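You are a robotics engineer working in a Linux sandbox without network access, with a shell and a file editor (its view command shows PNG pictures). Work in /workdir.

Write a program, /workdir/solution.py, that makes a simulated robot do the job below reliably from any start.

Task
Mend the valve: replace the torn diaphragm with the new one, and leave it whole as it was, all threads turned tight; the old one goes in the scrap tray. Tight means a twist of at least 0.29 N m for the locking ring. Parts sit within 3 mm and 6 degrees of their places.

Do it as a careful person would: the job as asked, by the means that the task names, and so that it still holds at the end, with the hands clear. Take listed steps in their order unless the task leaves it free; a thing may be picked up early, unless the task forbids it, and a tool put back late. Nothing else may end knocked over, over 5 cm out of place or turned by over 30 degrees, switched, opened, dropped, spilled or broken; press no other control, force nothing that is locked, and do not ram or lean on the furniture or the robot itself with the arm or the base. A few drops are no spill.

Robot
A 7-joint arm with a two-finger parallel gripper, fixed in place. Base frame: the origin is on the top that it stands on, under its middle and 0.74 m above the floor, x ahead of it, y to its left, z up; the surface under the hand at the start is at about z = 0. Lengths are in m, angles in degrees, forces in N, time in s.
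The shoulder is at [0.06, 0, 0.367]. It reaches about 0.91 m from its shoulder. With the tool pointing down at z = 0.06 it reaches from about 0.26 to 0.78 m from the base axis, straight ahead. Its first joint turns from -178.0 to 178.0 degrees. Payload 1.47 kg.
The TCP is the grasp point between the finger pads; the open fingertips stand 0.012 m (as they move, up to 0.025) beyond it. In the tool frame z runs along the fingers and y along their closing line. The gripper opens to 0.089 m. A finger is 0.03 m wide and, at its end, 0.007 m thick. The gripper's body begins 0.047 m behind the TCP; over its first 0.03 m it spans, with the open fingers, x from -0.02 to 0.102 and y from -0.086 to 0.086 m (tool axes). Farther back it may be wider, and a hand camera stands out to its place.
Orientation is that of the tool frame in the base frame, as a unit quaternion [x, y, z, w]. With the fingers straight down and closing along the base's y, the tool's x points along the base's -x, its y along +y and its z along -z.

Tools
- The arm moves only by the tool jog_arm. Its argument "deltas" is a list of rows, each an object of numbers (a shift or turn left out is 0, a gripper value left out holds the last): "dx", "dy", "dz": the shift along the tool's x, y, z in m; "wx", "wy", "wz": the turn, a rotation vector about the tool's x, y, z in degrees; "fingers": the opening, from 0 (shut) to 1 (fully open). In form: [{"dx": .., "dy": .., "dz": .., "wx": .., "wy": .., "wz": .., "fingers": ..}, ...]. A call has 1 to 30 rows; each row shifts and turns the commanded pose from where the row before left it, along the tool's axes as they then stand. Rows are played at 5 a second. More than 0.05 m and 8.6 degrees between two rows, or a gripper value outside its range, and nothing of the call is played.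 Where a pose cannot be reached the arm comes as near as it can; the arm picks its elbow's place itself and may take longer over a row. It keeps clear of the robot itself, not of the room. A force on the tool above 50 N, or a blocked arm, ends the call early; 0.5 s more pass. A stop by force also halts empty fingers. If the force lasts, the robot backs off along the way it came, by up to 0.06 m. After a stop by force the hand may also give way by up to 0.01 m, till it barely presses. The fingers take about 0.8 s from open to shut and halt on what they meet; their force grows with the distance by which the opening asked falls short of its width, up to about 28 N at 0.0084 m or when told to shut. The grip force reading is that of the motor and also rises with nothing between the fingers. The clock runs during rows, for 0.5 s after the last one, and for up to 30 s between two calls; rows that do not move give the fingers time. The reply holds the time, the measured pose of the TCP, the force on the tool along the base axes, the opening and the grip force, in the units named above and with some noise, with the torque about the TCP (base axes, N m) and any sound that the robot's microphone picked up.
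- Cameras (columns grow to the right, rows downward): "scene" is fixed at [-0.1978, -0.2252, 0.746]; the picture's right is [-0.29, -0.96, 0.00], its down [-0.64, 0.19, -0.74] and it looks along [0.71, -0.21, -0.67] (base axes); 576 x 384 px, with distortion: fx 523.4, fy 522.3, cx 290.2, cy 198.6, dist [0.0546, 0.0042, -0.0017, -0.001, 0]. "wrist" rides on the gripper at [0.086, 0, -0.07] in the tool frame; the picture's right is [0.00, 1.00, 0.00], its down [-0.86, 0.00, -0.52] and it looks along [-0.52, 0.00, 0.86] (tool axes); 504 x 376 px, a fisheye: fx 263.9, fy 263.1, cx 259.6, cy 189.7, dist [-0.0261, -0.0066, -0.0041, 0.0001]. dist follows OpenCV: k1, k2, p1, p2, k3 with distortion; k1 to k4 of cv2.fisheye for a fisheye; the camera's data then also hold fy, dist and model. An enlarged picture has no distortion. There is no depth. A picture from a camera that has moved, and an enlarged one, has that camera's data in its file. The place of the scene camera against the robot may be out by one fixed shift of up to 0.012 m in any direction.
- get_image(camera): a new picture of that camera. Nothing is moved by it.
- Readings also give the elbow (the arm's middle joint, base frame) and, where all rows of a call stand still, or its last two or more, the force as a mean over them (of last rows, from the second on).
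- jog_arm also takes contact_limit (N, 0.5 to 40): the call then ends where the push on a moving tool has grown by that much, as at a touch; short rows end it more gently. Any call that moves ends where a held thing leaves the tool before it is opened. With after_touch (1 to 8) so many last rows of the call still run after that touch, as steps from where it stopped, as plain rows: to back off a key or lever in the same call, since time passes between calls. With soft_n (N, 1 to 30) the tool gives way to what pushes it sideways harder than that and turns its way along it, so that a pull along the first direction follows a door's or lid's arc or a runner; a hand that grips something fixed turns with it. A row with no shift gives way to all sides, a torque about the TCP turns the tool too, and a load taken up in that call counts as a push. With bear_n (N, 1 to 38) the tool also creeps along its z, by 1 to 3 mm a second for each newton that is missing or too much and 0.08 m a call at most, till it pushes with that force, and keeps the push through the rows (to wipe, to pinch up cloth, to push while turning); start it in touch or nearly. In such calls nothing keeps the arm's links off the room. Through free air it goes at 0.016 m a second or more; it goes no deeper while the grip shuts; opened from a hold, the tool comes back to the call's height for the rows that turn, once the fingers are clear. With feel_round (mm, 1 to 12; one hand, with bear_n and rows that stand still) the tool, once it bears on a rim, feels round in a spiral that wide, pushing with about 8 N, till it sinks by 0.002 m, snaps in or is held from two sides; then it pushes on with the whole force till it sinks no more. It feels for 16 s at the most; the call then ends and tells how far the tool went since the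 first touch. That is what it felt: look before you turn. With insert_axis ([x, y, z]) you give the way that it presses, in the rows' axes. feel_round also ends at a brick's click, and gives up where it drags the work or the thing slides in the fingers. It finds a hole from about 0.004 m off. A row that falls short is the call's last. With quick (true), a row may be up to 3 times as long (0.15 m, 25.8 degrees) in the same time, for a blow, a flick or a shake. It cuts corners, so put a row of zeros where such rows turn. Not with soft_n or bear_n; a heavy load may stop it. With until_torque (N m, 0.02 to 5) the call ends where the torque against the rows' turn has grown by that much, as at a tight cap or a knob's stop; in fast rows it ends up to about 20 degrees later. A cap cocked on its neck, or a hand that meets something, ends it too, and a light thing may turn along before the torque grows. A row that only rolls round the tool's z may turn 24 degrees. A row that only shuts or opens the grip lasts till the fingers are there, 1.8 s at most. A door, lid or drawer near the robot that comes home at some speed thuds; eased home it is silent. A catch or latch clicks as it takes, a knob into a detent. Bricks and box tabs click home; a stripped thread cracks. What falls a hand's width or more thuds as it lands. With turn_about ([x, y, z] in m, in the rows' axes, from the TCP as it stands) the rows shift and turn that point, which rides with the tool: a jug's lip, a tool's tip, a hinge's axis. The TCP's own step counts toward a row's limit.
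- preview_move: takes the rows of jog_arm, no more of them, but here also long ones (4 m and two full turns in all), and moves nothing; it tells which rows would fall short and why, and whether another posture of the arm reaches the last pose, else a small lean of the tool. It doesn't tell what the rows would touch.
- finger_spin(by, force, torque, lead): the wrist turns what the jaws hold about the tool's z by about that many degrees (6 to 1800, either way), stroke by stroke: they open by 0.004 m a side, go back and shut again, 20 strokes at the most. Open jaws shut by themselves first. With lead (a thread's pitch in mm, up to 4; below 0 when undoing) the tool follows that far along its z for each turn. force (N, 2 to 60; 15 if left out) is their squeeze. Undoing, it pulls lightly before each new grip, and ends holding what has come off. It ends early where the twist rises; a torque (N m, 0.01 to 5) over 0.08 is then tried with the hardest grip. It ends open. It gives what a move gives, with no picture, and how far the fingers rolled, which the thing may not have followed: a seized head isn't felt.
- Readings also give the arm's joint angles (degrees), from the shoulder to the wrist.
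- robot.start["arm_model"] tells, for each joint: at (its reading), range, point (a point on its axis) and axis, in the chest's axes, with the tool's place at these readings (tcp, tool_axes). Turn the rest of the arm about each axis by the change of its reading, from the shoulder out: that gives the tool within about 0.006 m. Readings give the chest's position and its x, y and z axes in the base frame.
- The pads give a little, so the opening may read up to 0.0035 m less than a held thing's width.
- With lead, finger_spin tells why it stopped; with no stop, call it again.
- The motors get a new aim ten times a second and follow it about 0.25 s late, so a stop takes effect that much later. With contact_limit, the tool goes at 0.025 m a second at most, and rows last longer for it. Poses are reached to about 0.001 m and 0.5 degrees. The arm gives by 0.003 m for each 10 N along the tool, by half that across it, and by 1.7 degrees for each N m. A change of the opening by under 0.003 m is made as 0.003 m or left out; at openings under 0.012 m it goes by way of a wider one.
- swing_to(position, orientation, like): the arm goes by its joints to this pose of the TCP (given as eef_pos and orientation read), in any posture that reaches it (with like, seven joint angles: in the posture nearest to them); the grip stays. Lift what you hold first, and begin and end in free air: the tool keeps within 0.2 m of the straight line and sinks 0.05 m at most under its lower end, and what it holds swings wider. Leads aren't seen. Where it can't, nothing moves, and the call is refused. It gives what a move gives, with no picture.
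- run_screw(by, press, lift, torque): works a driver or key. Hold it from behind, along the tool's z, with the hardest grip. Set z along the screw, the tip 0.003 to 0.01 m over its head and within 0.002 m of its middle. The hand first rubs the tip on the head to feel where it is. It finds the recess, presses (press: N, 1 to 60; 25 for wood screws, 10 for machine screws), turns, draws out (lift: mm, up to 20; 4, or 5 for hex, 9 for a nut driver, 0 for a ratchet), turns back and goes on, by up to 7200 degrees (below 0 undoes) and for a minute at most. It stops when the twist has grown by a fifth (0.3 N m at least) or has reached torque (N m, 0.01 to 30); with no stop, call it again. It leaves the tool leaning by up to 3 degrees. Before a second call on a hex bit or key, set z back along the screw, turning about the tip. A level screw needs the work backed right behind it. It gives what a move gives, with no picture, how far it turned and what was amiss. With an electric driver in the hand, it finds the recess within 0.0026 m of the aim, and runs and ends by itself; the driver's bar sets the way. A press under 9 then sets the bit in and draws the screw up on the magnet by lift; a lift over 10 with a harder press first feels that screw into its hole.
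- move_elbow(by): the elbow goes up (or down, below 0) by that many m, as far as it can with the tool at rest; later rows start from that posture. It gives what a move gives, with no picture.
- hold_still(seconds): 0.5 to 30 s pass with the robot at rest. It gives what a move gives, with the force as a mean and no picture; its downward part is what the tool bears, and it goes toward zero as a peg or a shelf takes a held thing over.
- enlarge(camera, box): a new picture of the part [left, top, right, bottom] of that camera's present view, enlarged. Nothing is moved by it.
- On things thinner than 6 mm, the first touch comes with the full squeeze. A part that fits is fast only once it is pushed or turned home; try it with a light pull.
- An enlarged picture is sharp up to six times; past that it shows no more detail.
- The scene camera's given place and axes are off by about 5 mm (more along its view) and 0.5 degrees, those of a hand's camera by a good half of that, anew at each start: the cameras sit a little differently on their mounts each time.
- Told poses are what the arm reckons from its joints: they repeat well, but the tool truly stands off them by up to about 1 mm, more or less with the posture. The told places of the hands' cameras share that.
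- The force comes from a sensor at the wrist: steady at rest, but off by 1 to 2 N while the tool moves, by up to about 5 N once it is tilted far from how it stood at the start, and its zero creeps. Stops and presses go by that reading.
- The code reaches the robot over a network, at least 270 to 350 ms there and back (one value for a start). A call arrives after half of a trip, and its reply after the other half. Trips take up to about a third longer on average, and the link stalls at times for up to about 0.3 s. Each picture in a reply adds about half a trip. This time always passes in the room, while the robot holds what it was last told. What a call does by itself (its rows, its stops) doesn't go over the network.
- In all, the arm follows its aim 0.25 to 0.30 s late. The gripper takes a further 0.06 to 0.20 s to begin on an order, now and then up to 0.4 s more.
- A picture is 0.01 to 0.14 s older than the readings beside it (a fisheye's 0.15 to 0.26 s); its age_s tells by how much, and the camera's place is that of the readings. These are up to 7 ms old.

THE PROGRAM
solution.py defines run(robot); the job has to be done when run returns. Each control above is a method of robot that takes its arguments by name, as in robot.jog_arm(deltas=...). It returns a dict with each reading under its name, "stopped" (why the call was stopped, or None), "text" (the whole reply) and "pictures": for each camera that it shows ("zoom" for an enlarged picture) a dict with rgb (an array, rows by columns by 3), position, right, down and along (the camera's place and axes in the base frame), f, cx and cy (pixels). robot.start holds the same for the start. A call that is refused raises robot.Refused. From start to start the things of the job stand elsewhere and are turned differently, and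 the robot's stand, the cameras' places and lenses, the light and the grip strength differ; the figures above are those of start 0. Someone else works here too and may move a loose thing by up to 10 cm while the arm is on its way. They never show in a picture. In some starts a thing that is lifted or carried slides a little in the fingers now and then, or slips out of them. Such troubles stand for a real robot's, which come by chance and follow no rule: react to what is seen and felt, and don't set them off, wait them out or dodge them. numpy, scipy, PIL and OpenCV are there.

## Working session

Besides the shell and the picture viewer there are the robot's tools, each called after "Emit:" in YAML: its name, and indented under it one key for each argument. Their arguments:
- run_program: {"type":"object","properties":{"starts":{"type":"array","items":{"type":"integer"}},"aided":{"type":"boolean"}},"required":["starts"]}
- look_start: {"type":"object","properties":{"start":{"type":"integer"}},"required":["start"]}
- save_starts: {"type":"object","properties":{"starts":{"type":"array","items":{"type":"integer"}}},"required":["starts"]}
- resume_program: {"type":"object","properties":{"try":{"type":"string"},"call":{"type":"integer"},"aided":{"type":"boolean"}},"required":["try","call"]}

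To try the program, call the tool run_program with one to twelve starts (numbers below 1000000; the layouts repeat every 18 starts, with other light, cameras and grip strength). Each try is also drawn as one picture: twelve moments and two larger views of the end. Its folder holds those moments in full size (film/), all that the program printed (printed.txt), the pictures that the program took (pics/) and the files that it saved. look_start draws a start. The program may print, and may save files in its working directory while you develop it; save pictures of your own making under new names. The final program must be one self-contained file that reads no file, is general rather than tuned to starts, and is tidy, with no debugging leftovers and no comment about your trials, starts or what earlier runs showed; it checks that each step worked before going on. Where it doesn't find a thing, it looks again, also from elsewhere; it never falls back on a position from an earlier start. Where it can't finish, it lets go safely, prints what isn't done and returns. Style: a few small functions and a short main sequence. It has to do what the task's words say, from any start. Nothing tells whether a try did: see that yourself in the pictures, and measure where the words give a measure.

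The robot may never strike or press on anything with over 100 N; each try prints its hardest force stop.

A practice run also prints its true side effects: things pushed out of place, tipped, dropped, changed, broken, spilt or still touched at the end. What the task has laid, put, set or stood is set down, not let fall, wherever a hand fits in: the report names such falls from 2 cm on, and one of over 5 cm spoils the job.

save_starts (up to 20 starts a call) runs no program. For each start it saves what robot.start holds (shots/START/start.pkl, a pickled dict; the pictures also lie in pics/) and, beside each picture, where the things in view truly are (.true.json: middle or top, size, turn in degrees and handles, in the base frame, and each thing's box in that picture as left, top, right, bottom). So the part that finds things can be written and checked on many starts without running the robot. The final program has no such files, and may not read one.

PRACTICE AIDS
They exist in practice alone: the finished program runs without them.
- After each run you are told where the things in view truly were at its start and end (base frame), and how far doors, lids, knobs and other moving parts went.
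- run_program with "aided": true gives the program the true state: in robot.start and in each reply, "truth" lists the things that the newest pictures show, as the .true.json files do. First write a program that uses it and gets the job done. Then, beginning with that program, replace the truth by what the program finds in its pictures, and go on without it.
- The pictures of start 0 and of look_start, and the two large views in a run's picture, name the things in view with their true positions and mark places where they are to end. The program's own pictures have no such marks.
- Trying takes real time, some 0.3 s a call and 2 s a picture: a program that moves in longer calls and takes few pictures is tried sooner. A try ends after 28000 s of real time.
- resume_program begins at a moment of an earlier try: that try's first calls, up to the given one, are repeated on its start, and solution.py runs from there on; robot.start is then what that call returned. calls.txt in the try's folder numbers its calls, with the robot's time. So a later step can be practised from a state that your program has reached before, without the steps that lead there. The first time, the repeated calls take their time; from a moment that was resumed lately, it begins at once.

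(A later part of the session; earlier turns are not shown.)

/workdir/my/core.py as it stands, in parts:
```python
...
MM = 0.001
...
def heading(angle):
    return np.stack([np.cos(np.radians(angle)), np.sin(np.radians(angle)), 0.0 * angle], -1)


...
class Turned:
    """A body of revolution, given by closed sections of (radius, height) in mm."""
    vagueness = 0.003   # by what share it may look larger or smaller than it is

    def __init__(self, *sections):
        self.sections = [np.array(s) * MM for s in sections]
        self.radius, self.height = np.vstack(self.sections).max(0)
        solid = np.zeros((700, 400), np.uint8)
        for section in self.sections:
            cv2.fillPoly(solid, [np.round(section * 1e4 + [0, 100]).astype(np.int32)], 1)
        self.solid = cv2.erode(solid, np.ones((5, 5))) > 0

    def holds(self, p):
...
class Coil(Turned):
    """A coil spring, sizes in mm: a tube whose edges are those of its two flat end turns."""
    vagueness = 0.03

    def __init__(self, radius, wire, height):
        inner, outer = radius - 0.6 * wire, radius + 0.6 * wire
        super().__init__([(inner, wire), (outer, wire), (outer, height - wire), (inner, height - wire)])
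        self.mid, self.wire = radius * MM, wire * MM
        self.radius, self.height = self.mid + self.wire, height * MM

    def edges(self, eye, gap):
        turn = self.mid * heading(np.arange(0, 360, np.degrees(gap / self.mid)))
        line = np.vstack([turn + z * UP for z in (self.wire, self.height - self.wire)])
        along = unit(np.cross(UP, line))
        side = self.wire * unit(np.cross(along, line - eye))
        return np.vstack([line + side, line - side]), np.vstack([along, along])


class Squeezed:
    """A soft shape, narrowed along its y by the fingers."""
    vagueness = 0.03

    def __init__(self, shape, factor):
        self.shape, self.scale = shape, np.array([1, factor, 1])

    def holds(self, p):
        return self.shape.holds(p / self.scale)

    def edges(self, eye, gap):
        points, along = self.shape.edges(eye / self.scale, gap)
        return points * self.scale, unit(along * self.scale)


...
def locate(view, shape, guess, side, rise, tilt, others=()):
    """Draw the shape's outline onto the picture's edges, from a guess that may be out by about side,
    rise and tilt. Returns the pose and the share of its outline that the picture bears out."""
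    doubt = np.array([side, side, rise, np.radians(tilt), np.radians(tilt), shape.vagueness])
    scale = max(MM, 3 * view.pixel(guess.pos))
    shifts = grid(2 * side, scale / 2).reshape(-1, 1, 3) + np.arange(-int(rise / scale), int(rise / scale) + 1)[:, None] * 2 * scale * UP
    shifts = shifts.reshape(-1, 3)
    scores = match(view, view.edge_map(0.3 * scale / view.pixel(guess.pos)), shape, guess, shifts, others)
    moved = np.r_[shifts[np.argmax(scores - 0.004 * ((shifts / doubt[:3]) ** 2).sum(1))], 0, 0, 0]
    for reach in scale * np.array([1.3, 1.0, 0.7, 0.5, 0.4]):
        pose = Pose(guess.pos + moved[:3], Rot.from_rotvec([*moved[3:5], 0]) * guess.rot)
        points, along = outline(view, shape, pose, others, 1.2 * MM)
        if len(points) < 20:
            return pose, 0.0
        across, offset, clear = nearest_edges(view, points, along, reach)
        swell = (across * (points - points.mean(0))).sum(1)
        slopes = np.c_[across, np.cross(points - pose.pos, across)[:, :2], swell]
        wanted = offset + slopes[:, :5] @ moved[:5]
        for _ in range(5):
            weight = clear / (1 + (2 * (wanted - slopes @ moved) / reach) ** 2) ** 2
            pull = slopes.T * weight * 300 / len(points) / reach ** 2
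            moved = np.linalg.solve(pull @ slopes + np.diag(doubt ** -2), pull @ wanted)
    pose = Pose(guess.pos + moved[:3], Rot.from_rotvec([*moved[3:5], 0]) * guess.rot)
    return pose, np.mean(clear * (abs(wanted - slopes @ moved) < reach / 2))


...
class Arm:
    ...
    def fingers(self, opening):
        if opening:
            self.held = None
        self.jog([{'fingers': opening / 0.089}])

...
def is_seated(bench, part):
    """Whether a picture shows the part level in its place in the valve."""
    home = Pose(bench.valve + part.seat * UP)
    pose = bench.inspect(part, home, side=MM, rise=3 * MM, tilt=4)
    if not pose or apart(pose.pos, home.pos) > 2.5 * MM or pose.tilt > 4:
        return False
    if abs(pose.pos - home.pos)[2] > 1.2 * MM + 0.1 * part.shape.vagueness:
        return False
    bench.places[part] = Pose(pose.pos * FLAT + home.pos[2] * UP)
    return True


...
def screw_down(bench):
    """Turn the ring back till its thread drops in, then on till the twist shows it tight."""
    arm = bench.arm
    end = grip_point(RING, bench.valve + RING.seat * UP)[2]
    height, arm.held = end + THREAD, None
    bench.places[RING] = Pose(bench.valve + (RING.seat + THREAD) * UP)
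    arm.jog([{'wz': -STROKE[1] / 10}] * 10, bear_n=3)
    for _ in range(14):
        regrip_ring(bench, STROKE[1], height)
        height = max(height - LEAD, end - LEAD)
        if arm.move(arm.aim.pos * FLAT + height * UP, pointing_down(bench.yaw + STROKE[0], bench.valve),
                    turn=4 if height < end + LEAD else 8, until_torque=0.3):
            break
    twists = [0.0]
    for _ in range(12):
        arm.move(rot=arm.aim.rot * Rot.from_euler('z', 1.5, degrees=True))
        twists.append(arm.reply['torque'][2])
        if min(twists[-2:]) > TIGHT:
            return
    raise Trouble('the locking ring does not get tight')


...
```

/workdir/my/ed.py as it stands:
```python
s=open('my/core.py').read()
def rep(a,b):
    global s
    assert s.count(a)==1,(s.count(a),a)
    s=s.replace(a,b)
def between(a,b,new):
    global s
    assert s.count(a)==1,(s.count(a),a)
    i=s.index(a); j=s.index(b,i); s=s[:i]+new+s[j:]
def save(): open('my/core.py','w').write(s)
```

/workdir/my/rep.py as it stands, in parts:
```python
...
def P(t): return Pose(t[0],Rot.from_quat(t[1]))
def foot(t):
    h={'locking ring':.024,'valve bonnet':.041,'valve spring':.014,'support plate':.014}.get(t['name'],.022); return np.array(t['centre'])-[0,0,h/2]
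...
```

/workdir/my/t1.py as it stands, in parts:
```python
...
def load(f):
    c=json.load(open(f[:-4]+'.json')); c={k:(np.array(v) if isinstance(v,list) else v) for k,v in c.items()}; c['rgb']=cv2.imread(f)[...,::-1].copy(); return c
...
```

View /workdir/my/t.png

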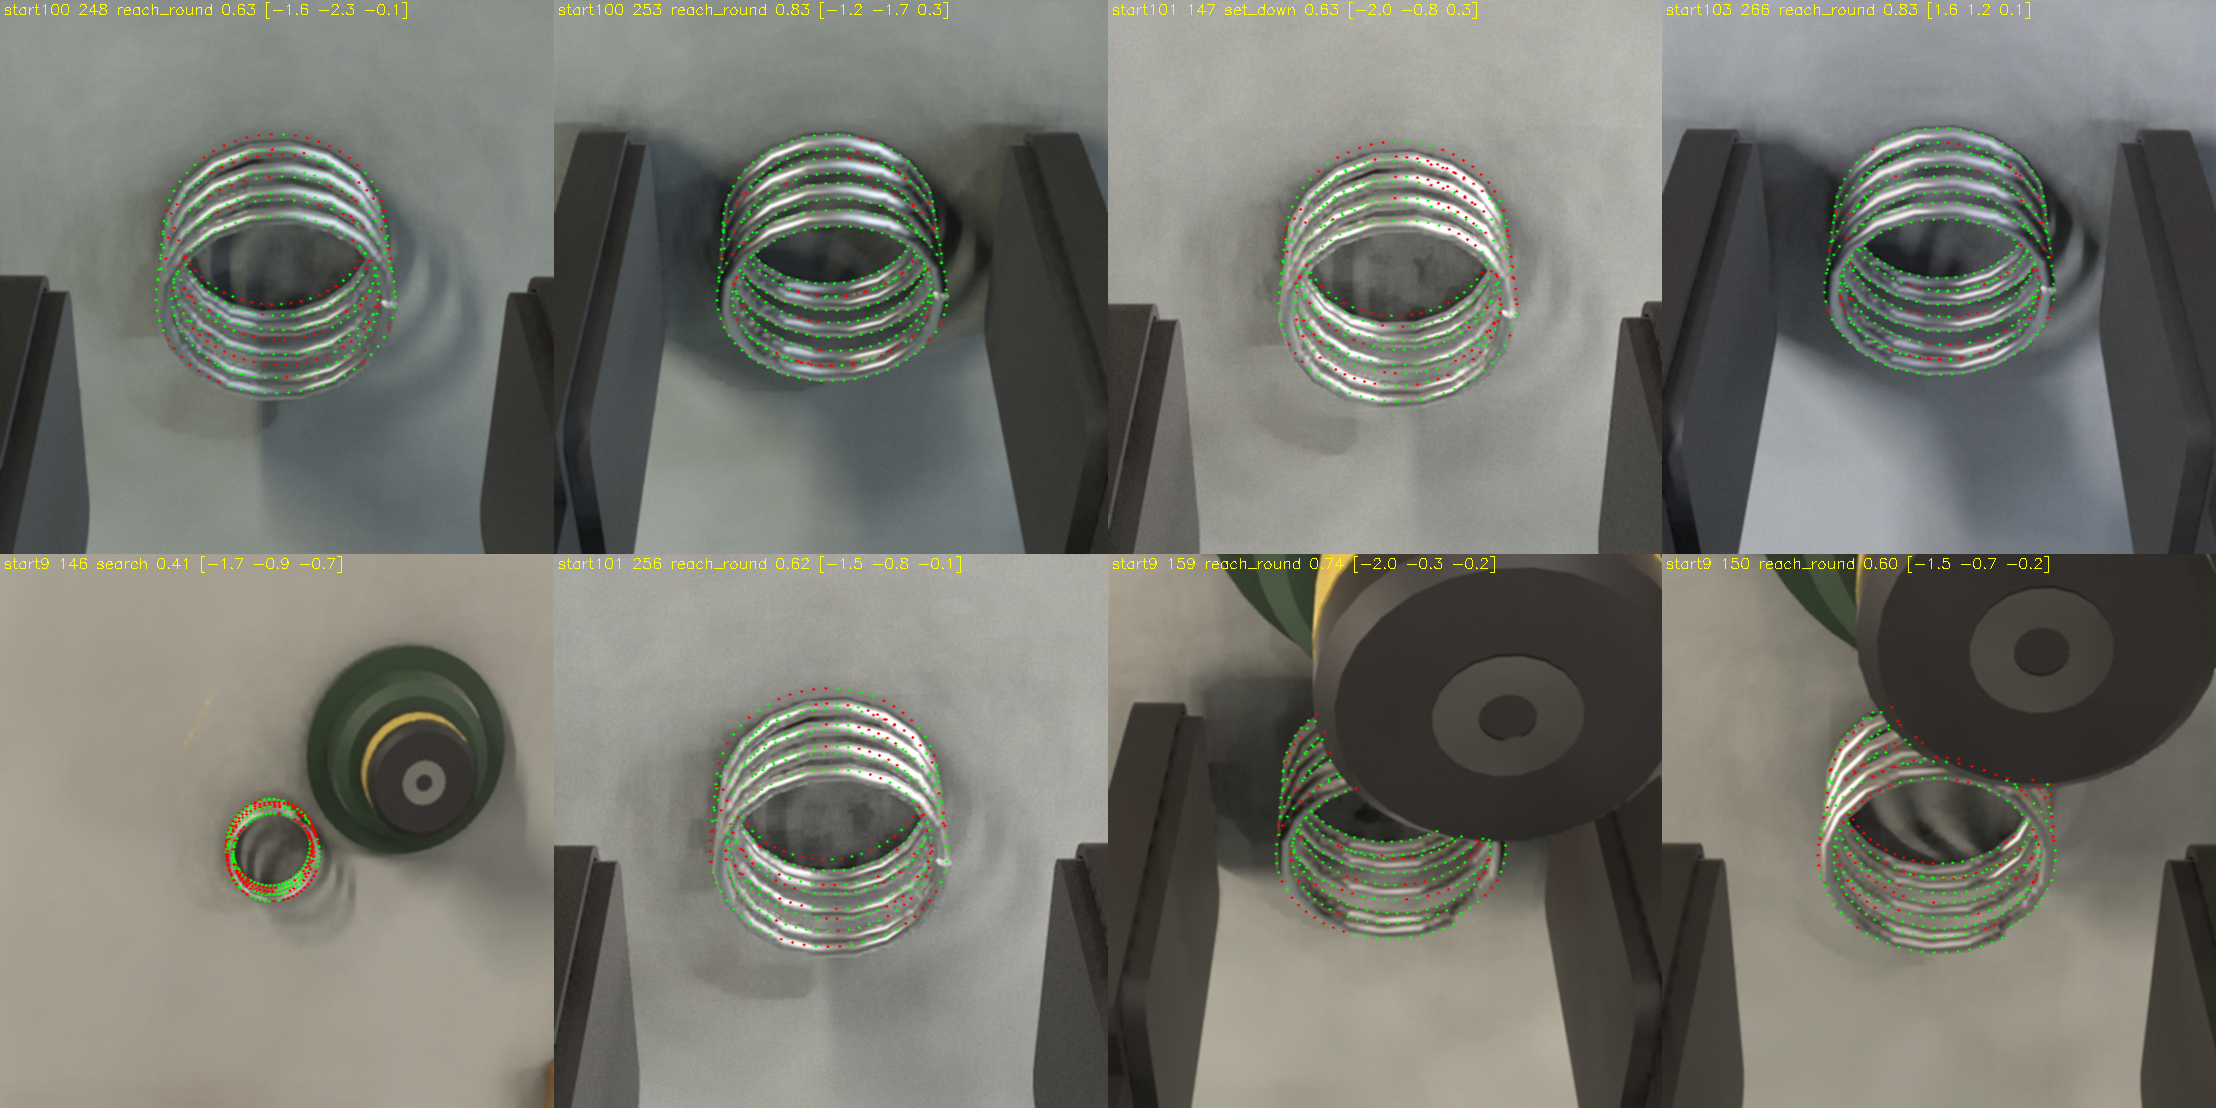

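```bash
cd /workdir && awk '/TROUBLE 290/{f=1} f{print; n++} n>34{exit}' runs/017_start102/log.txt | cut -c1-190; echo; awk '/STEP park valve spring/{f=1} f{print; n++} n>16{exit}' runs/017_start102/log.txt | cut -c1-190
```

```text
TROUBLE 290 the valve spring does not sit right
   #291 t455.1 2  p[375.2 -162.0 151.2] w37.5 F[0.2, -0.3, -0.3] M0.0  
   #292 t456.3 2  p[375.5 -162.7 125.6] w37.5 F[0.1, 0.0, 0.0] M0.01  
  SEE #293 valve spring reach_round<take share 0.71 at [375.5 -162.7 74.0] tilt 5.7 dguess [-0.2 0.2 -0.0] err [0.5 0.3 1.0] ttilt 0
   #294 t457.9 1  p[374.8 -162.9 125.7] w37.5 F[0.1, -0.2, 0.0] M0.01  
   #295 t459.0 1  p[375.5 -161.6 125.8] w37.5 F[0.2, -0.2, -0.2] M0.01  
   #296 t460.1 1  p[374.6 -162.7 125.7] w37.5 F[0.0, -0.2, -0.3] M0.0  
   #297 t461.2 1  p[375.7 -162.3 124.7] w37.5 F[0.2, -0.2, 0.1] M0.0  
   #298 t462.2 1  p[374.4 -162.9 125.7] w37.5 F[0.2, -0.2, -0.3] M0.0  
   #299 t463.3 1  p[375.6 -162.5 125.7] w37.5 F[0.3, -0.1, -0.3] M0.0  
   #300 t465.5 7 contact_limit=3 p[375.7 -162.6 100.3] w37.5 F[0.2, 0.1, -0.2] M0.01  
  SEE #301 valve spring reach_round<take share 0.65 at [375.3 -163.1 73.9] tilt 8.0 dguess [-0.2 -0.4 -0.0] err [0.3 -0.1 0.9] ttilt 0
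   #302 t467.1 1  p[374.6 -162.2 101.6] w37.5 F[-0.3, 0.4, 0.0] M0.01  
   #303 t468.2 1  p[376.0 -163.0 101.6] w37.5 F[0.1, 0.0, -0.2] M0.0  
   #304 t469.3 1  p[375.0 -162.5 101.7] w37.5 F[0.3, -0.1, -0.5] M0.01  
   #305 t470.8 1  p[374.9 -162.5 101.6] w24.4 F[0.3, -0.1, -0.2] M0.01  
   #306 t472.0 2  p[374.2 -161.5 126.3] w24.4 F[0.6, 0.0, -0.3] M0.01  
      MOVED support plate [375.0 -163.0 70.0]->[374.0 -162.0 95.0] tilt 0
  SEE #307 valve spring look_at_load<insert share 0.61 at [374.4 -161.8 98.9] tilt 9.6 dguess [0.4 -0.3 0.3] err [0.4 0.2 0.9] ttilt 1
   #308 t473.8 2  p[375.8 -158.5 125.5] w24.4 F[0.2, -0.1, -0.1] M0.0  
      MOVED support plate [374.0 -162.0 95.0]->[373.0 -163.0 94.0] tilt 10
   #309 t475.1 2 contact_limit=3 p[376.8 -158.4 116.4] w24.4 F[-0.1, 0.0, -0.2] M0.0  
      MOVED support plate [373.0 -163.0 94.0]->[374.0 -162.0 85.0] tilt 9
   #310 t476.1 1  p[376.8 -158.3 115.3] w24.4 F[0.1, 0.0, -0.1] M0.0  
   #311 t477.2 1  p[376.8 -159.6 115.5] w24.4 F[1.2, 1.5, 0.8] M0.01  
   #312 t478.2 1  p[376.1 -158.6 114.7] w24.4 F[1.1, 0.0, 0.1] M0.0  
   #313 t479.3 1  p[376.5 -159.6 114.6] w24.4 F[0.5, 0.4, 0.1] M0.0  
   #314 t480.4 1  p[377.4 -159.0 115.6] w24.4 F[0.3, -0.2, -0.2] M0.0  
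   #315 t481.4 1  p[376.3 -158.3 114.4] w24.4 F[0.7, -0.1, 0.0] M-0.01  
   #316 t482.5 1  p[376.8 -159.4 115.5] w24.4 F[0.1, 0.5, -0.1] M0.01  
   #317 t484.7 13 contact_limit=3 p[377.2 -159.7 109.3] w24.4 F[0.2, -0.1, 0.2] M0.01 STOP 
      MOVED support plate [374.0 -163.0 84.0]->[375.0 -163.0 78.0] tilt 7
   #318 t488.5 15 bear_n=5 soft_n=1 p[376.4 -160.1 102.4] w24.4 F[1.0, 0.1, 2.0] M0.01  
      MOVED support plate [375.0 -163.0 78.0]->[374.0 -164.0 71.0] tilt 4
TROUBLE 318 the valve spring does not go home

STEP park valve spring call 126
   #127 t227.1 1  p[449.6 -417.4 81.4] w37.5 F[0.2, -0.3, -0.1] M0.01  
   #128 t228.5 3  p[449.4 -417.0 127.3] w37.5 F[0.1, -0.3, -0.1] M0.0  
   #129 t231.2 9  p[374.4 -162.1 127.9] w37.5 F[0.1, -0.1, -0.2] M0.0  
   #130 t232.2 1  p[375.2 -162.4 124.6] w37.5 F[0.5, 0.0, -0.3] M0.01  
  SEE #131 valve spring reach_round<take share 0.71 at [375.5 -161.8 73.0] tilt 3.4 dguess [0.6 0.7 0.0] err [0.5 1.2 0.0] ttilt 0
   #132 t233.8 1  p[375.5 -162.4 124.6] w37.5 F[0.2, -0.3, 0.0] M0.01  
   #133 t234.9 1  p[375.5 -162.4 124.5] w37.5 F[0.0, -0.2, -0.1] M0.01  
   #134 t235.9 1  p[375.3 -161.2 124.5] w37.5 F[0.1, -0.2, 0.1] M0.01  
   #135 t237.0 1  p[375.3 -161.3 124.5] w37.5 F[0.0, -0.2, -0.3] M0.01  
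   #136 t238.1 1  p[375.6 -162.6 124.5] w37.5 F[0.1, -0.2, 0.0] M0.01  
   #137 t239.1 1  p[374.8 -163.1 124.3] w37.5 F[0.2, -0.2, -0.1] M0.01  
   #138 t240.2 1  p[375.2 -161.5 124.5] w37.5 F[0.1, -0.1, -0.3] M0.01  
   #139 t242.5 7 contact_limit=3 p[374.5 -161.5 100.8] w37.5 F[0.2, -0.2, -0.2] M0.01  
  SEE #140 valve spring reach_round<take share 0.71 at [375.1 -161.9 73.0] tilt 4.6 dguess [-0.3 -0.2 -0.0] err [0.1 1.1 -0.0] ttilt 0
   #141 t244.1 1  p[375.7 -161.4 100.7] w37.5 F[0.1, -0.2, -0.3] M0.01  
   #142 t245.2 1  p[375.9 -162.3 100.6] w37.5 F[0.2, -0.1, -0.4] M0.01  
```

```bash
cd /workdir && cat > my/stats.py <<'E'
from rep import *
from collections import defaultdict
G=defaultdict(list)
for d in sys.argv[1:]:
    for r in pickle.load(open(d+'/rec.pkl','rb')):
        t=r['truth']
        if not t: continue
        p=P(r['pose']); e=p.pos-foot(t)
        if np.linalg.norm(e)>0.008: G[(r['name'],'FALSE')].append([0,0,0,0,r['share']]); continue
        G[(r['name'],r['who'][0]+('V' if p.pos[2]>0.05 and r['who'][0]=='reach_round' else ''))].append([e@heading(45.)*1e3,e@heading(135.)*1e3,e[2]*1e3,p.tilt-t['tilt'],r['share']])
for k in sorted(G):
    E=np.array(G[k]); print(f'{k[0][:9]:9} {k[1]:13} n{len(E):3} mean',E[:,:4].mean(0).round(1),'sd',E[:,:3].std(0).round(1),'max',abs(E[:,:4]).max(0).round(1),f'share {E[:,4].min():.2f} {np.median(E[:,4]):.2f} {E[:,4].max():.2f}')
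E
python3 my/stats.py runs/017_*
```

```text
locking r is_seated     n  8 mean [-0.4 -0.  -0.   0.3] sd [0.5 0.5 0.2] max [1.  1.  0.2 0.3] share 0.72 0.75 0.80
locking r look_at_load  n  8 mean [-0.1  0.1 -0.   0.2] sd [0.8 0.5 0.3] max [1.4 0.9 0.4 0.4] share 0.71 0.75 0.81
locking r reach_round   n 16 mean [-0.   0.3  0.   0.2] sd [0.7 0.5 0.2] max [1.6 1.  0.3 0.3] share 0.66 0.73 0.79
locking r reach_roundV  n 20 mean [-0.3  0.  -0.1  0.2] sd [0.5 0.5 0.1] max [1.1 1.  0.4 0.3] share 0.71 0.76 0.84
locking r set_down      n 10 mean [ 0.1  0.1 -0.1  0.1] sd [0.8 0.5 0.1] max [1.5 1.  0.2 0.2] share 0.63 0.72 0.76
new diaph FALSE         n  2 mean [0. 0. 0. 0.] sd [0. 0. 0.] max [0. 0. 0. 0.] share 0.71 0.74 0.78
new diaph is_seated     n 10 mean [-0.4  0.1  0.1  0.3] sd [0.7 0.5 0.4] max [1.7 1.  1.3 1.3] share 0.84 0.93 0.96
new diaph look_at_load  n 10 mean [ 0.1  0.  -0.4  0.5] sd [0.6 0.4 0.2] max [1.1 0.8 0.7 0.8] share 0.52 0.60 0.72
new diaph reach_round   n 20 mean [-0.1  0.2 -0.1  0.1] sd [0.8 0.4 0.2] max [1.3 0.8 0.5 0.2] share 0.81 0.88 0.94
new diaph survey        n  8 mean [-0.5  0.6 -0.1  0. ] sd [3.1 2.2 2.5] max [6.3 3.5 3.6 0. ] share 0.73 0.82 0.92
support p is_seated     n 10 mean [-0.3 -0.1  0.2  0.4] sd [0.7 0.6 0.2] max [1.6 1.2 0.5 2.7] share 0.64 0.89 0.92
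support p look_at_load  n 10 mean [-0.4  0.   0.   0.4] sd [0.8 0.4 0.3] max [1.8 0.6 0.6 0.7] share 0.77 0.81 0.84
support p reach_round   n 22 mean [-0.3  0.2  0.1  0.1] sd [1.1 0.5 0.3] max [2.  1.  0.6 0.3] share 0.69 0.84 0.87
support p reach_roundV  n 20 mean [-0.2  0.1  0.   0.1] sd [0.6 0.5 0.1] max [0.9 0.9 0.3 0.3] share 0.82 0.88 0.95
support p search        n  1 mean [0.2 0.3 0.7 0.1] sd [0. 0. 0.] max [0.2 0.3 0.7 0.1] share 0.78 0.78 0.78
support p set_down      n 10 mean [-0.3  0.1  0.   0.1] sd [1.1 0.6 0.1] max [2.  0.9 0.3 0.4] share 0.79 0.84 0.86
torn diap reach_roundV  n 20 mean [-0.3 -0.   0.1  0.1] sd [0.7 0.5 0.1] max [1.6 1.2 0.3 0.2] share 0.85 0.90 0.94
torn diap set_down      n 10 mean [-0.2 -0.2  0.1  0.1] sd [1.2 0.5 0.2] max [2.4 1.2 0.3 0.2] share 0.89 0.92 0.96
valve bon is_seated     n  8 mean [-0.2  0.1 -0.7  0.2] sd [0.6 0.4 0.2] max [1.  0.7 1.1 0.3] share 0.77 0.83 0.87
valve bon look_at_load  n  8 mean [-0.1  0.2 -0.2  0.3] sd [0.8 0.3 0.2] max [1.2 0.6 0.4 0.4] share 0.77 0.82 0.86
valve bon reach_round   n 16 mean [-0.   0.  -0.6  0.2] sd [0.9 0.4 0.2] max [1.5 0.6 1.  0.4] share 0.79 0.82 0.88
valve bon reach_roundV  n 20 mean [-0.1  0.1 -0.5  0.2] sd [0.6 0.5 0.1] max [1.3 0.9 0.7 0.4] share 0.74 0.80 0.86
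valve bon set_down      n 10 mean [-0.   0.1 -0.6  0.2] sd [1.  0.4 0.2] max [1.7 0.6 1.  0.3] share 0.81 0.85 0.88
valve spr FALSE         n  1 mean [0. 0. 0. 0.] sd [0. 0. 0.] max [0. 0. 0. 0.] share 0.18 0.18 0.18
valve spr is_seated     n 14 mean [-0.4  0.1  0.6  3.3] sd [0.7 0.5 0.8] max [1.8 0.9 2.3 4.8] share 0.66 0.78 0.85
valve spr look_at_load  n 19 mean [-0.6  0.2  1.   4.3] sd [0.9 0.5 0.9] max [2.5 1.1 3.2 9.2] share 0.56 0.68 0.81
valve spr reach_round   n 22 mean [-0.3  0.3 -0.   1.5] sd [1.2 0.5 0. ] max [2.4 1.4 0.1 3.2] share 0.61 0.75 0.84
valve spr reach_roundV  n 32 mean [-0.3  0.1  0.3  3.8] sd [0.8 0.4 0.6] max [2.3 0.9 2.2 8. ] share 0.61 0.73 0.82
valve spr search        n  1 mean [-1.5  0.6 -0.1  3. ] sd [0. 0. 0.] max [1.5 0.6 0.1 3. ] share 0.51 0.51 0.51
valve spr set_down      n 12 mean [-0.2  0.1 -0.   1. ] sd [1.  0.5 0. ] max [2.  0.8 0.  2.3] share 0.64 0.72 0.80
```

```bash
cd /workdir && ls runs/017_start1 runs/017_start16; grep -E "SEE.*(new diaph|FALSE)" runs/017_start1/log.txt runs/017_start16/log.txt | cut -c1-190; grep -h "SEE.*survey" runs/017_*/log.txt | cut -c1-170
```

```text
runs/017_start1:
calls.txt
film
film.png
log.txt
pics
printed.txt
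rec.pkl
solution.py

runs/017_start16:
calls.txt
film
film.png
log.txt
pics
printed.txt
rec.pkl
solution.py
runs/017_start1/log.txt:  SEE #5 new diaphragm survey<run share 0.86 at [447.7 -330.4 -2.7] tilt 0.0 dguess [0.5 1.1 -2.7] err [-2.3 -1.4 -2.7] ttilt 0
runs/017_start1/log.txt:  SEE #193 new diaphragm reach_round<take share 0.91 at [449.8 -329.6 -0.0] tilt 0.1 dguess [2.1 0.7 -0.0] err [-0.2 -0.6 -0.0] ttilt 0
runs/017_start1/log.txt:  SEE #202 new diaphragm reach_round<take share 0.89 at [449.9 -329.6 -0.1] tilt 0.1 dguess [0.1 0.0 -0.1] err [-0.1 -0.6 -0.1] ttilt 0
runs/017_start1/log.txt:  SEE #212 new diaphragm look_at_load<insert share 0.53 at [481.1 -196.9 80.3] tilt 0.4 dguess [-0.2 0.2 -0.5] err [0.1 0.1 -0.7] ttilt 0
runs/017_start1/log.txt:  SEE #225 new diaphragm is_seated<fit share 0.96 at [480.6 -198.3 65.9] tilt 0.1 dguess [-0.0 0.2 -0.1] err [-0.4 -0.3 -0.1] ttilt 0
runs/017_start16/log.txt:  SEE #4 new diaphragm survey<run share 0.87 at [490.6 -368.1 1.4] tilt 0.0 dguess [0.4 2.7 1.4] err [-2.4 1.9 1.4] ttilt 0
runs/017_start16/log.txt:  SEE #184 new diaphragm reach_round<take share 0.94 at [492.9 -369.3 0.2] tilt 0.2 dguess [2.2 -1.2 0.2] err [-0.1 0.7 0.2] ttilt 0
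runs/017_start16/log.txt:  SEE #193 new diaphragm reach_round<take share 0.91 at [492.7 -369.4 -0.0] tilt 0.2 dguess [-0.2 -0.1 -0.2] err [-0.3 0.6 -0.0] ttilt 0
runs/017_start16/log.txt:  SEE #200 new diaphragm look_at_load<insert share 0.60 at [373.6 -374.2 82.1] tilt 0.3 dguess [-0.4 0.4 -0.3] err [-0.4 0.8 0.1] ttilt 0
runs/017_start16/log.txt:  SEE #213 new diaphragm is_seated<fit share 0.93 at [374.5 -375.2 65.8] tilt 0.3 dguess [0.1 -0.8 -0.2] err [-0.5 0.8 -0.2] ttilt 0
  SEE #0 whole find_valve<survey share 0.43 at [473.0 -203.5 66.6] tilt 0.0 dguess [1.0 0.5 0.6] 
  SEE #4 whole find_valve<survey share 0.76 at [479.2 -199.4 62.4] tilt 0.5 dguess [2.3 4.1 -4.1] 
  SEE #5 new diaphragm survey<run share 0.86 at [447.7 -330.4 -2.7] tilt 0.0 dguess [0.5 1.1 -2.7] err [-2.3 -1.4 -2.7] ttilt 0
  SEE #0 whole find_valve<survey share 0.51 at [332.6 -265.3 66.5] tilt 0.0 dguess [0.6 0.7 0.5] 
  SEE #3 whole find_valve<survey share 0.67 at [333.4 -271.3 68.8] tilt 0.3 dguess [2.8 4.0 2.4] 
  SEE #4 new diaphragm survey<run share 0.74 at [409.1 -482.1 2.1] tilt 0.0 dguess [-0.3 1.2 2.1] err [-5.9 -3.1 2.1] ttilt 0
  SEE #0 whole find_valve<survey share 0.48 at [482.3 -266.0 65.9] tilt 0.0 dguess [0.3 0.0 -0.1] 
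  SEE #3 whole find_valve<survey share 0.69 at [481.4 -262.7 60.0] tilt 0.1 dguess [3.1 3.3 -5.9] 
  SEE #4 new diaphragm survey<run share 0.78 at [500.6 -432.4 -5.9] tilt 0.0 dguess [3.2 0.3 -5.9] err [1.6 7.6 -5.9] ttilt 0
  SEE #0 whole find_valve<survey share 0.48 at [379.3 -160.5 65.1] tilt 0.0 dguess [-0.7 -0.5 -0.9] 
  SEE #3 whole find_valve<survey share 0.67 at [375.4 -156.0 64.2] tilt 0.2 dguess [2.1 4.5 -0.9] 
  SEE #4 new diaphragm survey<run share 0.71 at [355.9 -386.3 -2.8] tilt 0.0 dguess [0.5 -0.3 -2.8] err [-0.1 7.7 -2.8] ttilt 0
  SEE #0 whole find_valve<survey share 0.45 at [301.2 -234.7 68.3] tilt 0.0 dguess [-0.8 -0.7 2.3] 
  SEE #3 whole find_valve<survey share 0.66 at [304.4 -237.0 70.1] tilt 0.2 dguess [-0.8 1.7 1.8] 
  SEE #4 new diaphragm survey<run share 0.81 at [417.1 -193.9 3.4] tilt 0.0 dguess [-1.3 3.0 3.4] err [1.1 -3.9 3.4] ttilt 0
  SEE #0 whole find_valve<survey share 0.58 at [413.1 -194.0 65.0] tilt 0.0 dguess [1.1 -0.0 -1.0] 
  SEE #3 whole find_valve<survey share 0.72 at [410.8 -195.2 61.4] tilt 0.2 dguess [1.6 2.8 -3.6] 
  SEE #4 new diaphragm survey<run share 0.83 at [363.5 -356.3 -3.6] tilt 0.0 dguess [0.7 1.0 -3.6] err [1.5 3.7 -3.6] ttilt 0
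  SEE #0 whole find_valve<survey share 0.57 at [445.9 -306.6 66.4] tilt 0.0 dguess [-0.1 -0.6 0.4] 
  SEE #4 whole find_valve<survey share 0.68 at [446.7 -305.9 68.4] tilt 0.1 dguess [0.9 2.7 2.0] 
  SEE #5 new diaphragm survey<run share 0.73 at [446.6 -518.9 2.1] tilt 0.0 dguess [1.8 3.0 2.1] err [1.6 -1.9 2.1] ttilt 0
  SEE #0 whole find_valve<survey share 0.56 at [371.8 -371.9 66.5] tilt 0.0 dguess [-0.2 0.1 0.5] 
  SEE #3 whole find_valve<survey share 0.75 at [372.3 -372.7 68.2] tilt 0.1 dguess [0.4 3.2 1.7] 
  SEE #4 new diaphragm survey<run share 0.87 at [490.6 -368.1 1.4] tilt 0.0 dguess [0.4 2.7 1.4] err [-2.4 1.9 1.4] ttilt 0
  SEE #0 whole find_valve<survey share 0.62 at [374.1 -300.3 66.5] tilt 0.0 dguess [0.1 -0.3 0.5] 
  SEE #3 whole find_valve<survey share 0.71 at [373.5 -303.4 65.0] tilt 0.1 dguess [1.4 2.9 -1.5] 
  SEE #4 new diaphragm survey<run share 0.92 at [270.3 -381.7 -1.0] tilt 0.0 dguess [0.8 1.7 -1.0] err [-0.7 1.3 -1.0] ttilt 0
  SEE #0 whole find_valve<survey share 0.55 at [415.0 -194.3 66.5] tilt 0.0 dguess [-1.0 -0.3 0.5] 
  SEE #3 whole find_valve<survey share 0.65 at [409.7 -194.4 63.4] tilt 0.1 dguess [2.7 3.9 -3.0] 
  SEE #4 new diaphragm survey<run share 0.78 at [354.8 -364.8 -2.8] tilt 0.0 dguess [1.0 1.7 -2.8] err [0.8 4.2 -2.8] ttilt 0
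```

```bash
cd /workdir && awk '/STEP park support plate/{f=1} f{print; n++} n>48{exit}' runs/017_start2/log.txt | cut -c1-170 | tail -36; echo; awk '/#137 /{f=1} f{print; n++} n>16{exit}' runs/017_start9/log.txt | cut -c1-170
```

```text
TROUBLE 148 the support plate slipped out of the fingers
   #149 t274.5 1  p[215.5 -313.4 133.5] w16.0 F[0.0, -0.5, 0.1] M-0.01  
   #150 t275.7 1  p[215.2 -312.5 149.5] w16.0 F[0.1, -0.8, 0.1] M-0.01  
   #151 t278.6 10  p[215.0 -312.8 340.3] w16.0 F[-0.1, -0.5, 0.1] M0.0  
  SEE #153 support plate search<reach_round share 0.78 at [272.9 -304.6 0.7] tilt 0.1 dguess [-0.6 0.8 0.7] err [-0.1 0.4 0.7] ttilt 0
   #154 t281.5 1  p[214.8 -313.0 340.1] w32.0 F[-0.2, -0.7, -0.1] M0.0  
   #155 t283.0 2  p[273.2 -304.5 339.9] w32.0 F[0.0, -0.6, -0.1] M-0.03  
   #156 t286.9 15  p[273.0 -304.5 52.4] w32.0 F[0.0, -0.4, 0.2] M0.0  
  SEE #157 support plate reach_round<take share 0.87 at [272.6 -305.1 0.1] tilt 0.1 dguess [-0.3 -0.4 -0.6] err [-0.4 -0.1 0.1] ttilt 0
   #158 t288.5 1  p[272.9 -304.3 51.0] w32.0 F[-0.1, -0.6, 0.1] M0.0  
   #159 t289.6 1  p[272.0 -305.2 52.2] w32.0 F[-0.1, -0.6, -0.1] M0.0  
   #160 t290.7 1  p[272.1 -305.1 52.1] w32.0 F[0.0, -0.7, -0.1] M0.0  
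   #161 t291.8 1  p[272.7 -304.8 52.0] w32.0 F[-0.2, -0.6, 0.3] M0.0  
   #162 t293.9 6 contact_limit=3 p[273.4 -305.3 30.5] w32.0 F[-0.2, -0.5, 0.4] M0.0  
  SEE #163 support plate reach_round<take share 0.85 at [272.7 -305.2 0.1] tilt 0.1 dguess [0.0 -0.2 0.0] err [-0.3 -0.2 0.1] ttilt 0
   #164 t295.5 1  p[273.3 -305.1 30.6] w32.0 F[-0.3, -0.4, 0.4] M0.0  
   #165 t296.6 1  p[272.6 -304.1 30.6] w32.0 F[-0.4, -0.3, 0.3] M-0.01  
   #166 t297.7 1  p[272.3 -305.7 30.6] w32.0 F[-0.1, -0.5, 0.1] M0.0  
   #167 t299.0 1  p[273.3 -304.7 30.4] w32.0 F[-0.2, -0.2, 0.1] M0.0  
   #168 t300.0 1  p[271.9 -305.5 31.4] w32.0 F[-0.1, -0.4, 0.2] M-0.01  
   #169 t301.1 1  p[273.1 -304.9 30.5] w32.0 F[0.0, -0.3, 0.2] M0.0  
   #170 t302.2 1  p[272.1 -305.5 31.6] w32.0 F[-0.2, -0.3, 0.3] M0.0  
   #171 t303.7 1  p[272.1 -305.4 31.5] w17.2 F[-0.2, -0.3, 0.3] M-0.01  
   #172 t307.7 11  p[272.0 -304.4 134.5] w17.2 F[-0.2, -0.5, -0.3] M0.0  
   #173 t309.8 6  p[119.3 -319.1 134.3] w17.2 F[0.0, -0.4, 0.4] M-0.01  
   #174 t311.4 4  p[118.7 -319.3 61.3] w17.2 F[-0.6, -0.1, 0.0] M-0.01  
   #175 t313.3 5 contact_limit=3 p[119.1 -319.8 39.0] w17.2 F[0.0, -0.5, 0.1] M0.0  
   #176 t315.7 10 contact_limit=3 p[119.1 -319.9 31.4] w17.2 F[-0.1, -0.3, 0.3] M0.0 STOP 
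   #177 t317.0 1  p[119.0 -319.8 31.3] w32.4 F[-0.2, -0.2, 0.0] M0.0  
   #178 t318.3 2  p[118.9 -319.3 55.3] w32.4 F[-0.1, -0.4, -0.2] M-0.01  
  SEE #179 support plate set_down<park share 0.86 at [120.2 -319.3 0.1] tilt 0.1 dguess [0.5 0.1 0.1] err [0.2 -0.3 0.1] ttilt 0
STEP scrap torn diaphragm call 179
   #180 t320.1 1  p[119.1 -319.5 55.0] w28.4 F[-0.1, -0.5, -0.1] M-0.01  
   #181 t321.8 4  p[118.2 -320.0 128.9] w28.4 F[0.1, -0.4, 0.1] M-0.01  
   #182 t324.5 9  p[374.5 -304.3 128.6] w28.4 F[0.2, 0.0, 0.3] M0.0  
   #183 t325.7 1  p[374.5 -304.2 125.8] w28.4 F[-0.2, 0.0, 0.3] M-0.01  

   #137 t253.2 1  p[409.2 -198.0 101.4] w37.6 F[0.3, -0.4, 0.2] M-0.01  
   #138 t254.7 1  p[408.8 -199.0 101.2] w24.8 F[0.2, -0.3, -0.2] M-0.01  
   #139 t257.2 4  p[409.6 -198.7 131.6] w24.8 F[0.3, -0.3, 0.0] M-0.01  
   #140 t259.9 10  p[484.1 -438.9 130.9] w0.0 F[0.4, -0.2, 0.0] M-0.01 STOP NOTE heard: thud | stopped in row 9: the held thing left the tool; the commanded pose is now t
TROUBLE 140 the valve spring slipped out of the fingers
   #141 t261.1 1  p[484.1 -438.9 130.9] w16.1 F[0.2, -0.2, -0.1] M-0.01  
      MOVED valve spring [480.0 -416.0 1.0]->[480.0 -417.0 0.0] tilt 0
   #142 t262.2 1  p[483.9 -438.4 149.7] w16.1 F[0.1, -0.1, 0.0] M-0.02  
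   #143 t265.2 10  p[484.0 -439.3 340.1] w16.1 F[0.2, -0.1, 0.1] M-0.01  
  SEE #145 valve spring search<reach_round share 0.18 at [345.7 -369.1 0.3] tilt 0.6 dguess [-0.4 1.8 0.3] err [-134.3 47.9 0.3] ttilt 0
  SEE #146 valve spring search<reach_round share 0.51 at [478.5 -417.6 -0.1] tilt 3.0 dguess [0.4 -0.7 -0.1] err [-1.5 -0.6 -0.1] ttilt 0
   #147 t268.6 1  p[484.4 -439.2 340.0] w37.9 F[0.3, -0.3, 0.3] M0.0  
   #148 t270.8 6  p[479.2 -418.1 340.0] w37.9 F[0.4, -0.4, -0.1] M-0.01  
   #149 t274.7 15  p[477.9 -417.4 52.1] w37.9 F[0.1, -0.1, 0.1] M-0.02  
  SEE #150 valve spring reach_round<take share 0.64 at [478.6 -417.7 -0.1] tilt 1.8 dguess [0.0 -0.0 -0.0] err [-1.4 -0.7 -0.1] ttilt 0
   #151 t276.3 1  p[477.9 -417.5 52.1] w37.9 F[0.2, -0.6, 0.1] M-0.01  
   #152 t277.5 1  p[477.9 -417.5 52.1] w37.9 F[0.1, -0.5, 0.1] M-0.01  
```

```bash
cd /workdir && for s in 1 100 101 103 104 16 2 9; do echo "== $s"; awk '/STEP fit locking ring/{f=1} f' runs/017_start$s/log.txt | grep -E "until_torque|#.* 1  p" | tail -9 | sed -E 's/p\[[-0-9.]+ [-0-9.]+ /z/; s/F\[.*\] M/M/' | cut -c1-80 | awk '{printf "%s |", $0} END{print ""}' | sed -E 's/ +/ /g; s/t[0-9]+\.[0-9] //g; s/until_torque=0.3/UT/g'; done
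```

```text
== 1
 #412 1 z86.1] w75.5 M0.0 | #414 1 z85.9] w75.5 M0.0 | #415 1 z84.9] w75.5 M0.0 | #416 1 z85.1] w59.2 M0.04 | #417 30 UT z84.7] w58.9 M-0.34 STOP | #418 1 z84.6] w58.9 M0.55 | #419 1 z84.5] w58.9 M0.79 | #420 1 z84.5] w76.0 M0.0 | #422 1 z155.5] w76.0 M0.0 |
== 100
 #382 1 z85.4] w75.6 M0.01 | #383 1 z85.6] w75.6 M0.01 | #384 1 z85.6] w75.6 M0.01 | #385 1 z85.8] w59.5 M-0.01 | #386 30 UT z85.3] w59.5 M-0.64 STOP | #387 1 z85.0] w59.2 M0.29 | #388 1 z84.9] w59.5 M0.81 | #389 1 z84.9] w59.5 M0.89 | #390 1 z84.8] w75.6 M0.02 |
== 101
 #383 1 z83.0] w75.6 M0.02 | #384 1 z83.9] w75.6 M0.02 | #385 1 z85.2] w75.6 M0.02 | #386 1 z85.8] w59.6 M0.02 | #387 30 UT z85.4] w59.2 M-0.43 STOP | #388 1 z85.2] w59.2 M0.19 | #389 1 z85.2] w59.2 M0.79 | #390 1 z85.2] w59.6 M0.93 | #391 1 z85.1] w75.6 M0.02 |
== 103
 #392 1 z84.8] w76.2 M-0.01 | #394 1 z85.8] w76.2 M-0.01 | #395 1 z85.8] w76.2 M-0.01 | #396 1 z86.0] w59.6 M0.01 | #397 30 UT z85.7] w59.6 M-0.54 STOP | #398 1 z85.6] w59.6 M0.24 | #399 1 z85.6] w59.6 M0.75 | #400 1 z85.4] w59.6 M0.75 | #401 1 z85.4] w75.5 M-0.01 |
== 104
 #389 1 z84.3] w76.4 M0.0 | #390 1 z85.3] w76.4 M0.0 | #391 1 z85.1] w76.4 M0.0 | #392 1 z85.2] w59.6 M0.02 | #393 30 UT z84.6] w59.6 M-0.51 STOP | #394 1 z84.5] w59.6 M0.22 | #395 1 z84.4] w59.6 M0.8 | #396 1 z84.7] w59.6 M0.82 | #397 1 z84.6] w75.6 M0.01 |
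== 16
 #372 1 z86.4] w76.4 M0.0 | #374 1 z83.6] w76.4 M-0.01 | #375 1 z84.6] w76.4 M0.0 | #376 1 z84.8] w59.6 M0.05 | #377 30 UT z84.3] w59.6 M-0.54 STOP | #378 1 z84.2] w59.6 M0.15 | #379 1 z84.1] w59.6 M0.58 | #380 1 z83.7] w59.6 M0.82 | #381 1 z83.7] w75.6 M0.0 |
== 2
 #389 1 z85.2] w75.6 M0.0 | #390 1 z86.2] w75.6 M-0.01 | #391 1 z85.2] w75.6 M0.0 | #392 1 z85.6] w59.2 M-0.02 | #393 30 UT z84.9] w58.8 M-0.26 STOP | #394 1 z84.8] w58.8 M0.39 | #395 1 z84.9] w58.8 M0.87 | #396 1 z84.8] w58.8 M1.02 | #397 1 z84.8] w76.0 M0.0 |
== 9
 #464 1 z86.3] w75.6 M0.0 | #465 1 z86.3] w75.6 M0.0 | #466 1 z86.2] w75.6 M0.01 | #467 1 z86.3] w59.5 M0.05 | #468 30 UT z85.8] w59.5 M-0.54 STOP | #469 1 z85.7] w59.5 M0.18 | #470 1 z85.7] w59.5 M0.65 | #471 1 z85.5] w59.5 M0.85 | #472 1 z85.5] w75.6 M0.0 |
```

```bash
cd /workdir && cp my/core.py my/core_v1.py && python3 - <<'E'
exec(open('my/ed.py').read())
rep("""    vagueness = 0.003   # by what share it may look larger or smaller than it is
""","""    vagueness = 0.003   # by what share it may look larger or smaller than it is
    shows_tilt = True   # whether its outline tells a small tilt
""")
rep('''two flat end turns."""
    vagueness = 0.03
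''','''two flat end turns."""
    vagueness, shows_tilt = 0.03, False
''')
rep('''by the fingers."""
    vagueness = 0.03
''','''by the fingers."""
    vagueness, shows_tilt = 0.03, True
''')
rep("""    doubt = np.array([side, side, rise, np.radians(tilt), np.radians(tilt), shape.vagueness])
""","""    tilt = np.radians(tilt if shape.shows_tilt else 0.1)
    doubt = np.array([side, side, rise, tilt, tilt, shape.vagueness])
""")
rep("> 1.2 * MM + 0.1 * part.shape.vagueness","> 1.7 * MM + 0.08 * part.shape.vagueness")
save()
E
cat my/core.py my/dev.py > solution.py; python3 -c "import solution"; rm -f log.txt; grep -l "MOVED" runs/01[23]_*/log.txt 2>/dev/null | head; ls runs/013_start10 runs/012_start1; grep -i -n "moved" runs/013_start10/printed.txt runs/013_start16/printed.txt runs/012_start1/printed.txt runs/013_start10/log.txt runs/013_start16/log.txt runs/012_start1/log.txt 2>/dev/null | head -20 | cut -c1-200
```

```text
runs/012_start1:
calls.txt
film
film.png
pics
printed.txt
solution.py

runs/013_start10:
calls.txt
film
film.png
pics
printed.txt
solution.py
runs/013_start10/printed.txt:1:   #163 t267.5 MOVED support plate [ 0.262 -0.347  0.007] -> [ 0.249 -0.321  0.007] tilt 0 tcp [ 0.2622 -0.3469  0.0799]
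runs/013_start10/printed.txt:2:   #164 t268.6 MOVED support plate [ 0.249 -0.321  0.007] -> [ 0.229 -0.279  0.007] tilt 0 tcp [ 0.262  -0.3468  0.0803]
runs/013_start16/printed.txt:1:   #141 t244.2 MOVED new diaphragm [ 0.493 -0.37   0.011] -> [ 0.522 -0.382  0.011] tilt 0 tcp [ 0.4947 -0.3696  0.0546]
runs/013_start16/printed.txt:2:   #142 t245.3 MOVED new diaphragm [ 0.522 -0.382  0.011] -> [ 0.553 -0.395  0.011] tilt 0 tcp [ 0.493  -0.3695  0.0536]
runs/012_start1/printed.txt:11:   #178 t292.4 MOVED valve spring [ 0.332 -0.205  0.007] -> [ 0.321 -0.187  0.007] tilt 0 tcp [ 0.3318 -0.2049  0.0751]
runs/012_start1/printed.txt:12:   #179 t293.4 MOVED valve spring [ 0.321 -0.187  0.007] -> [ 0.29  -0.136  0.007] tilt 0 tcp [ 0.3315 -0.2046  0.0754]
```

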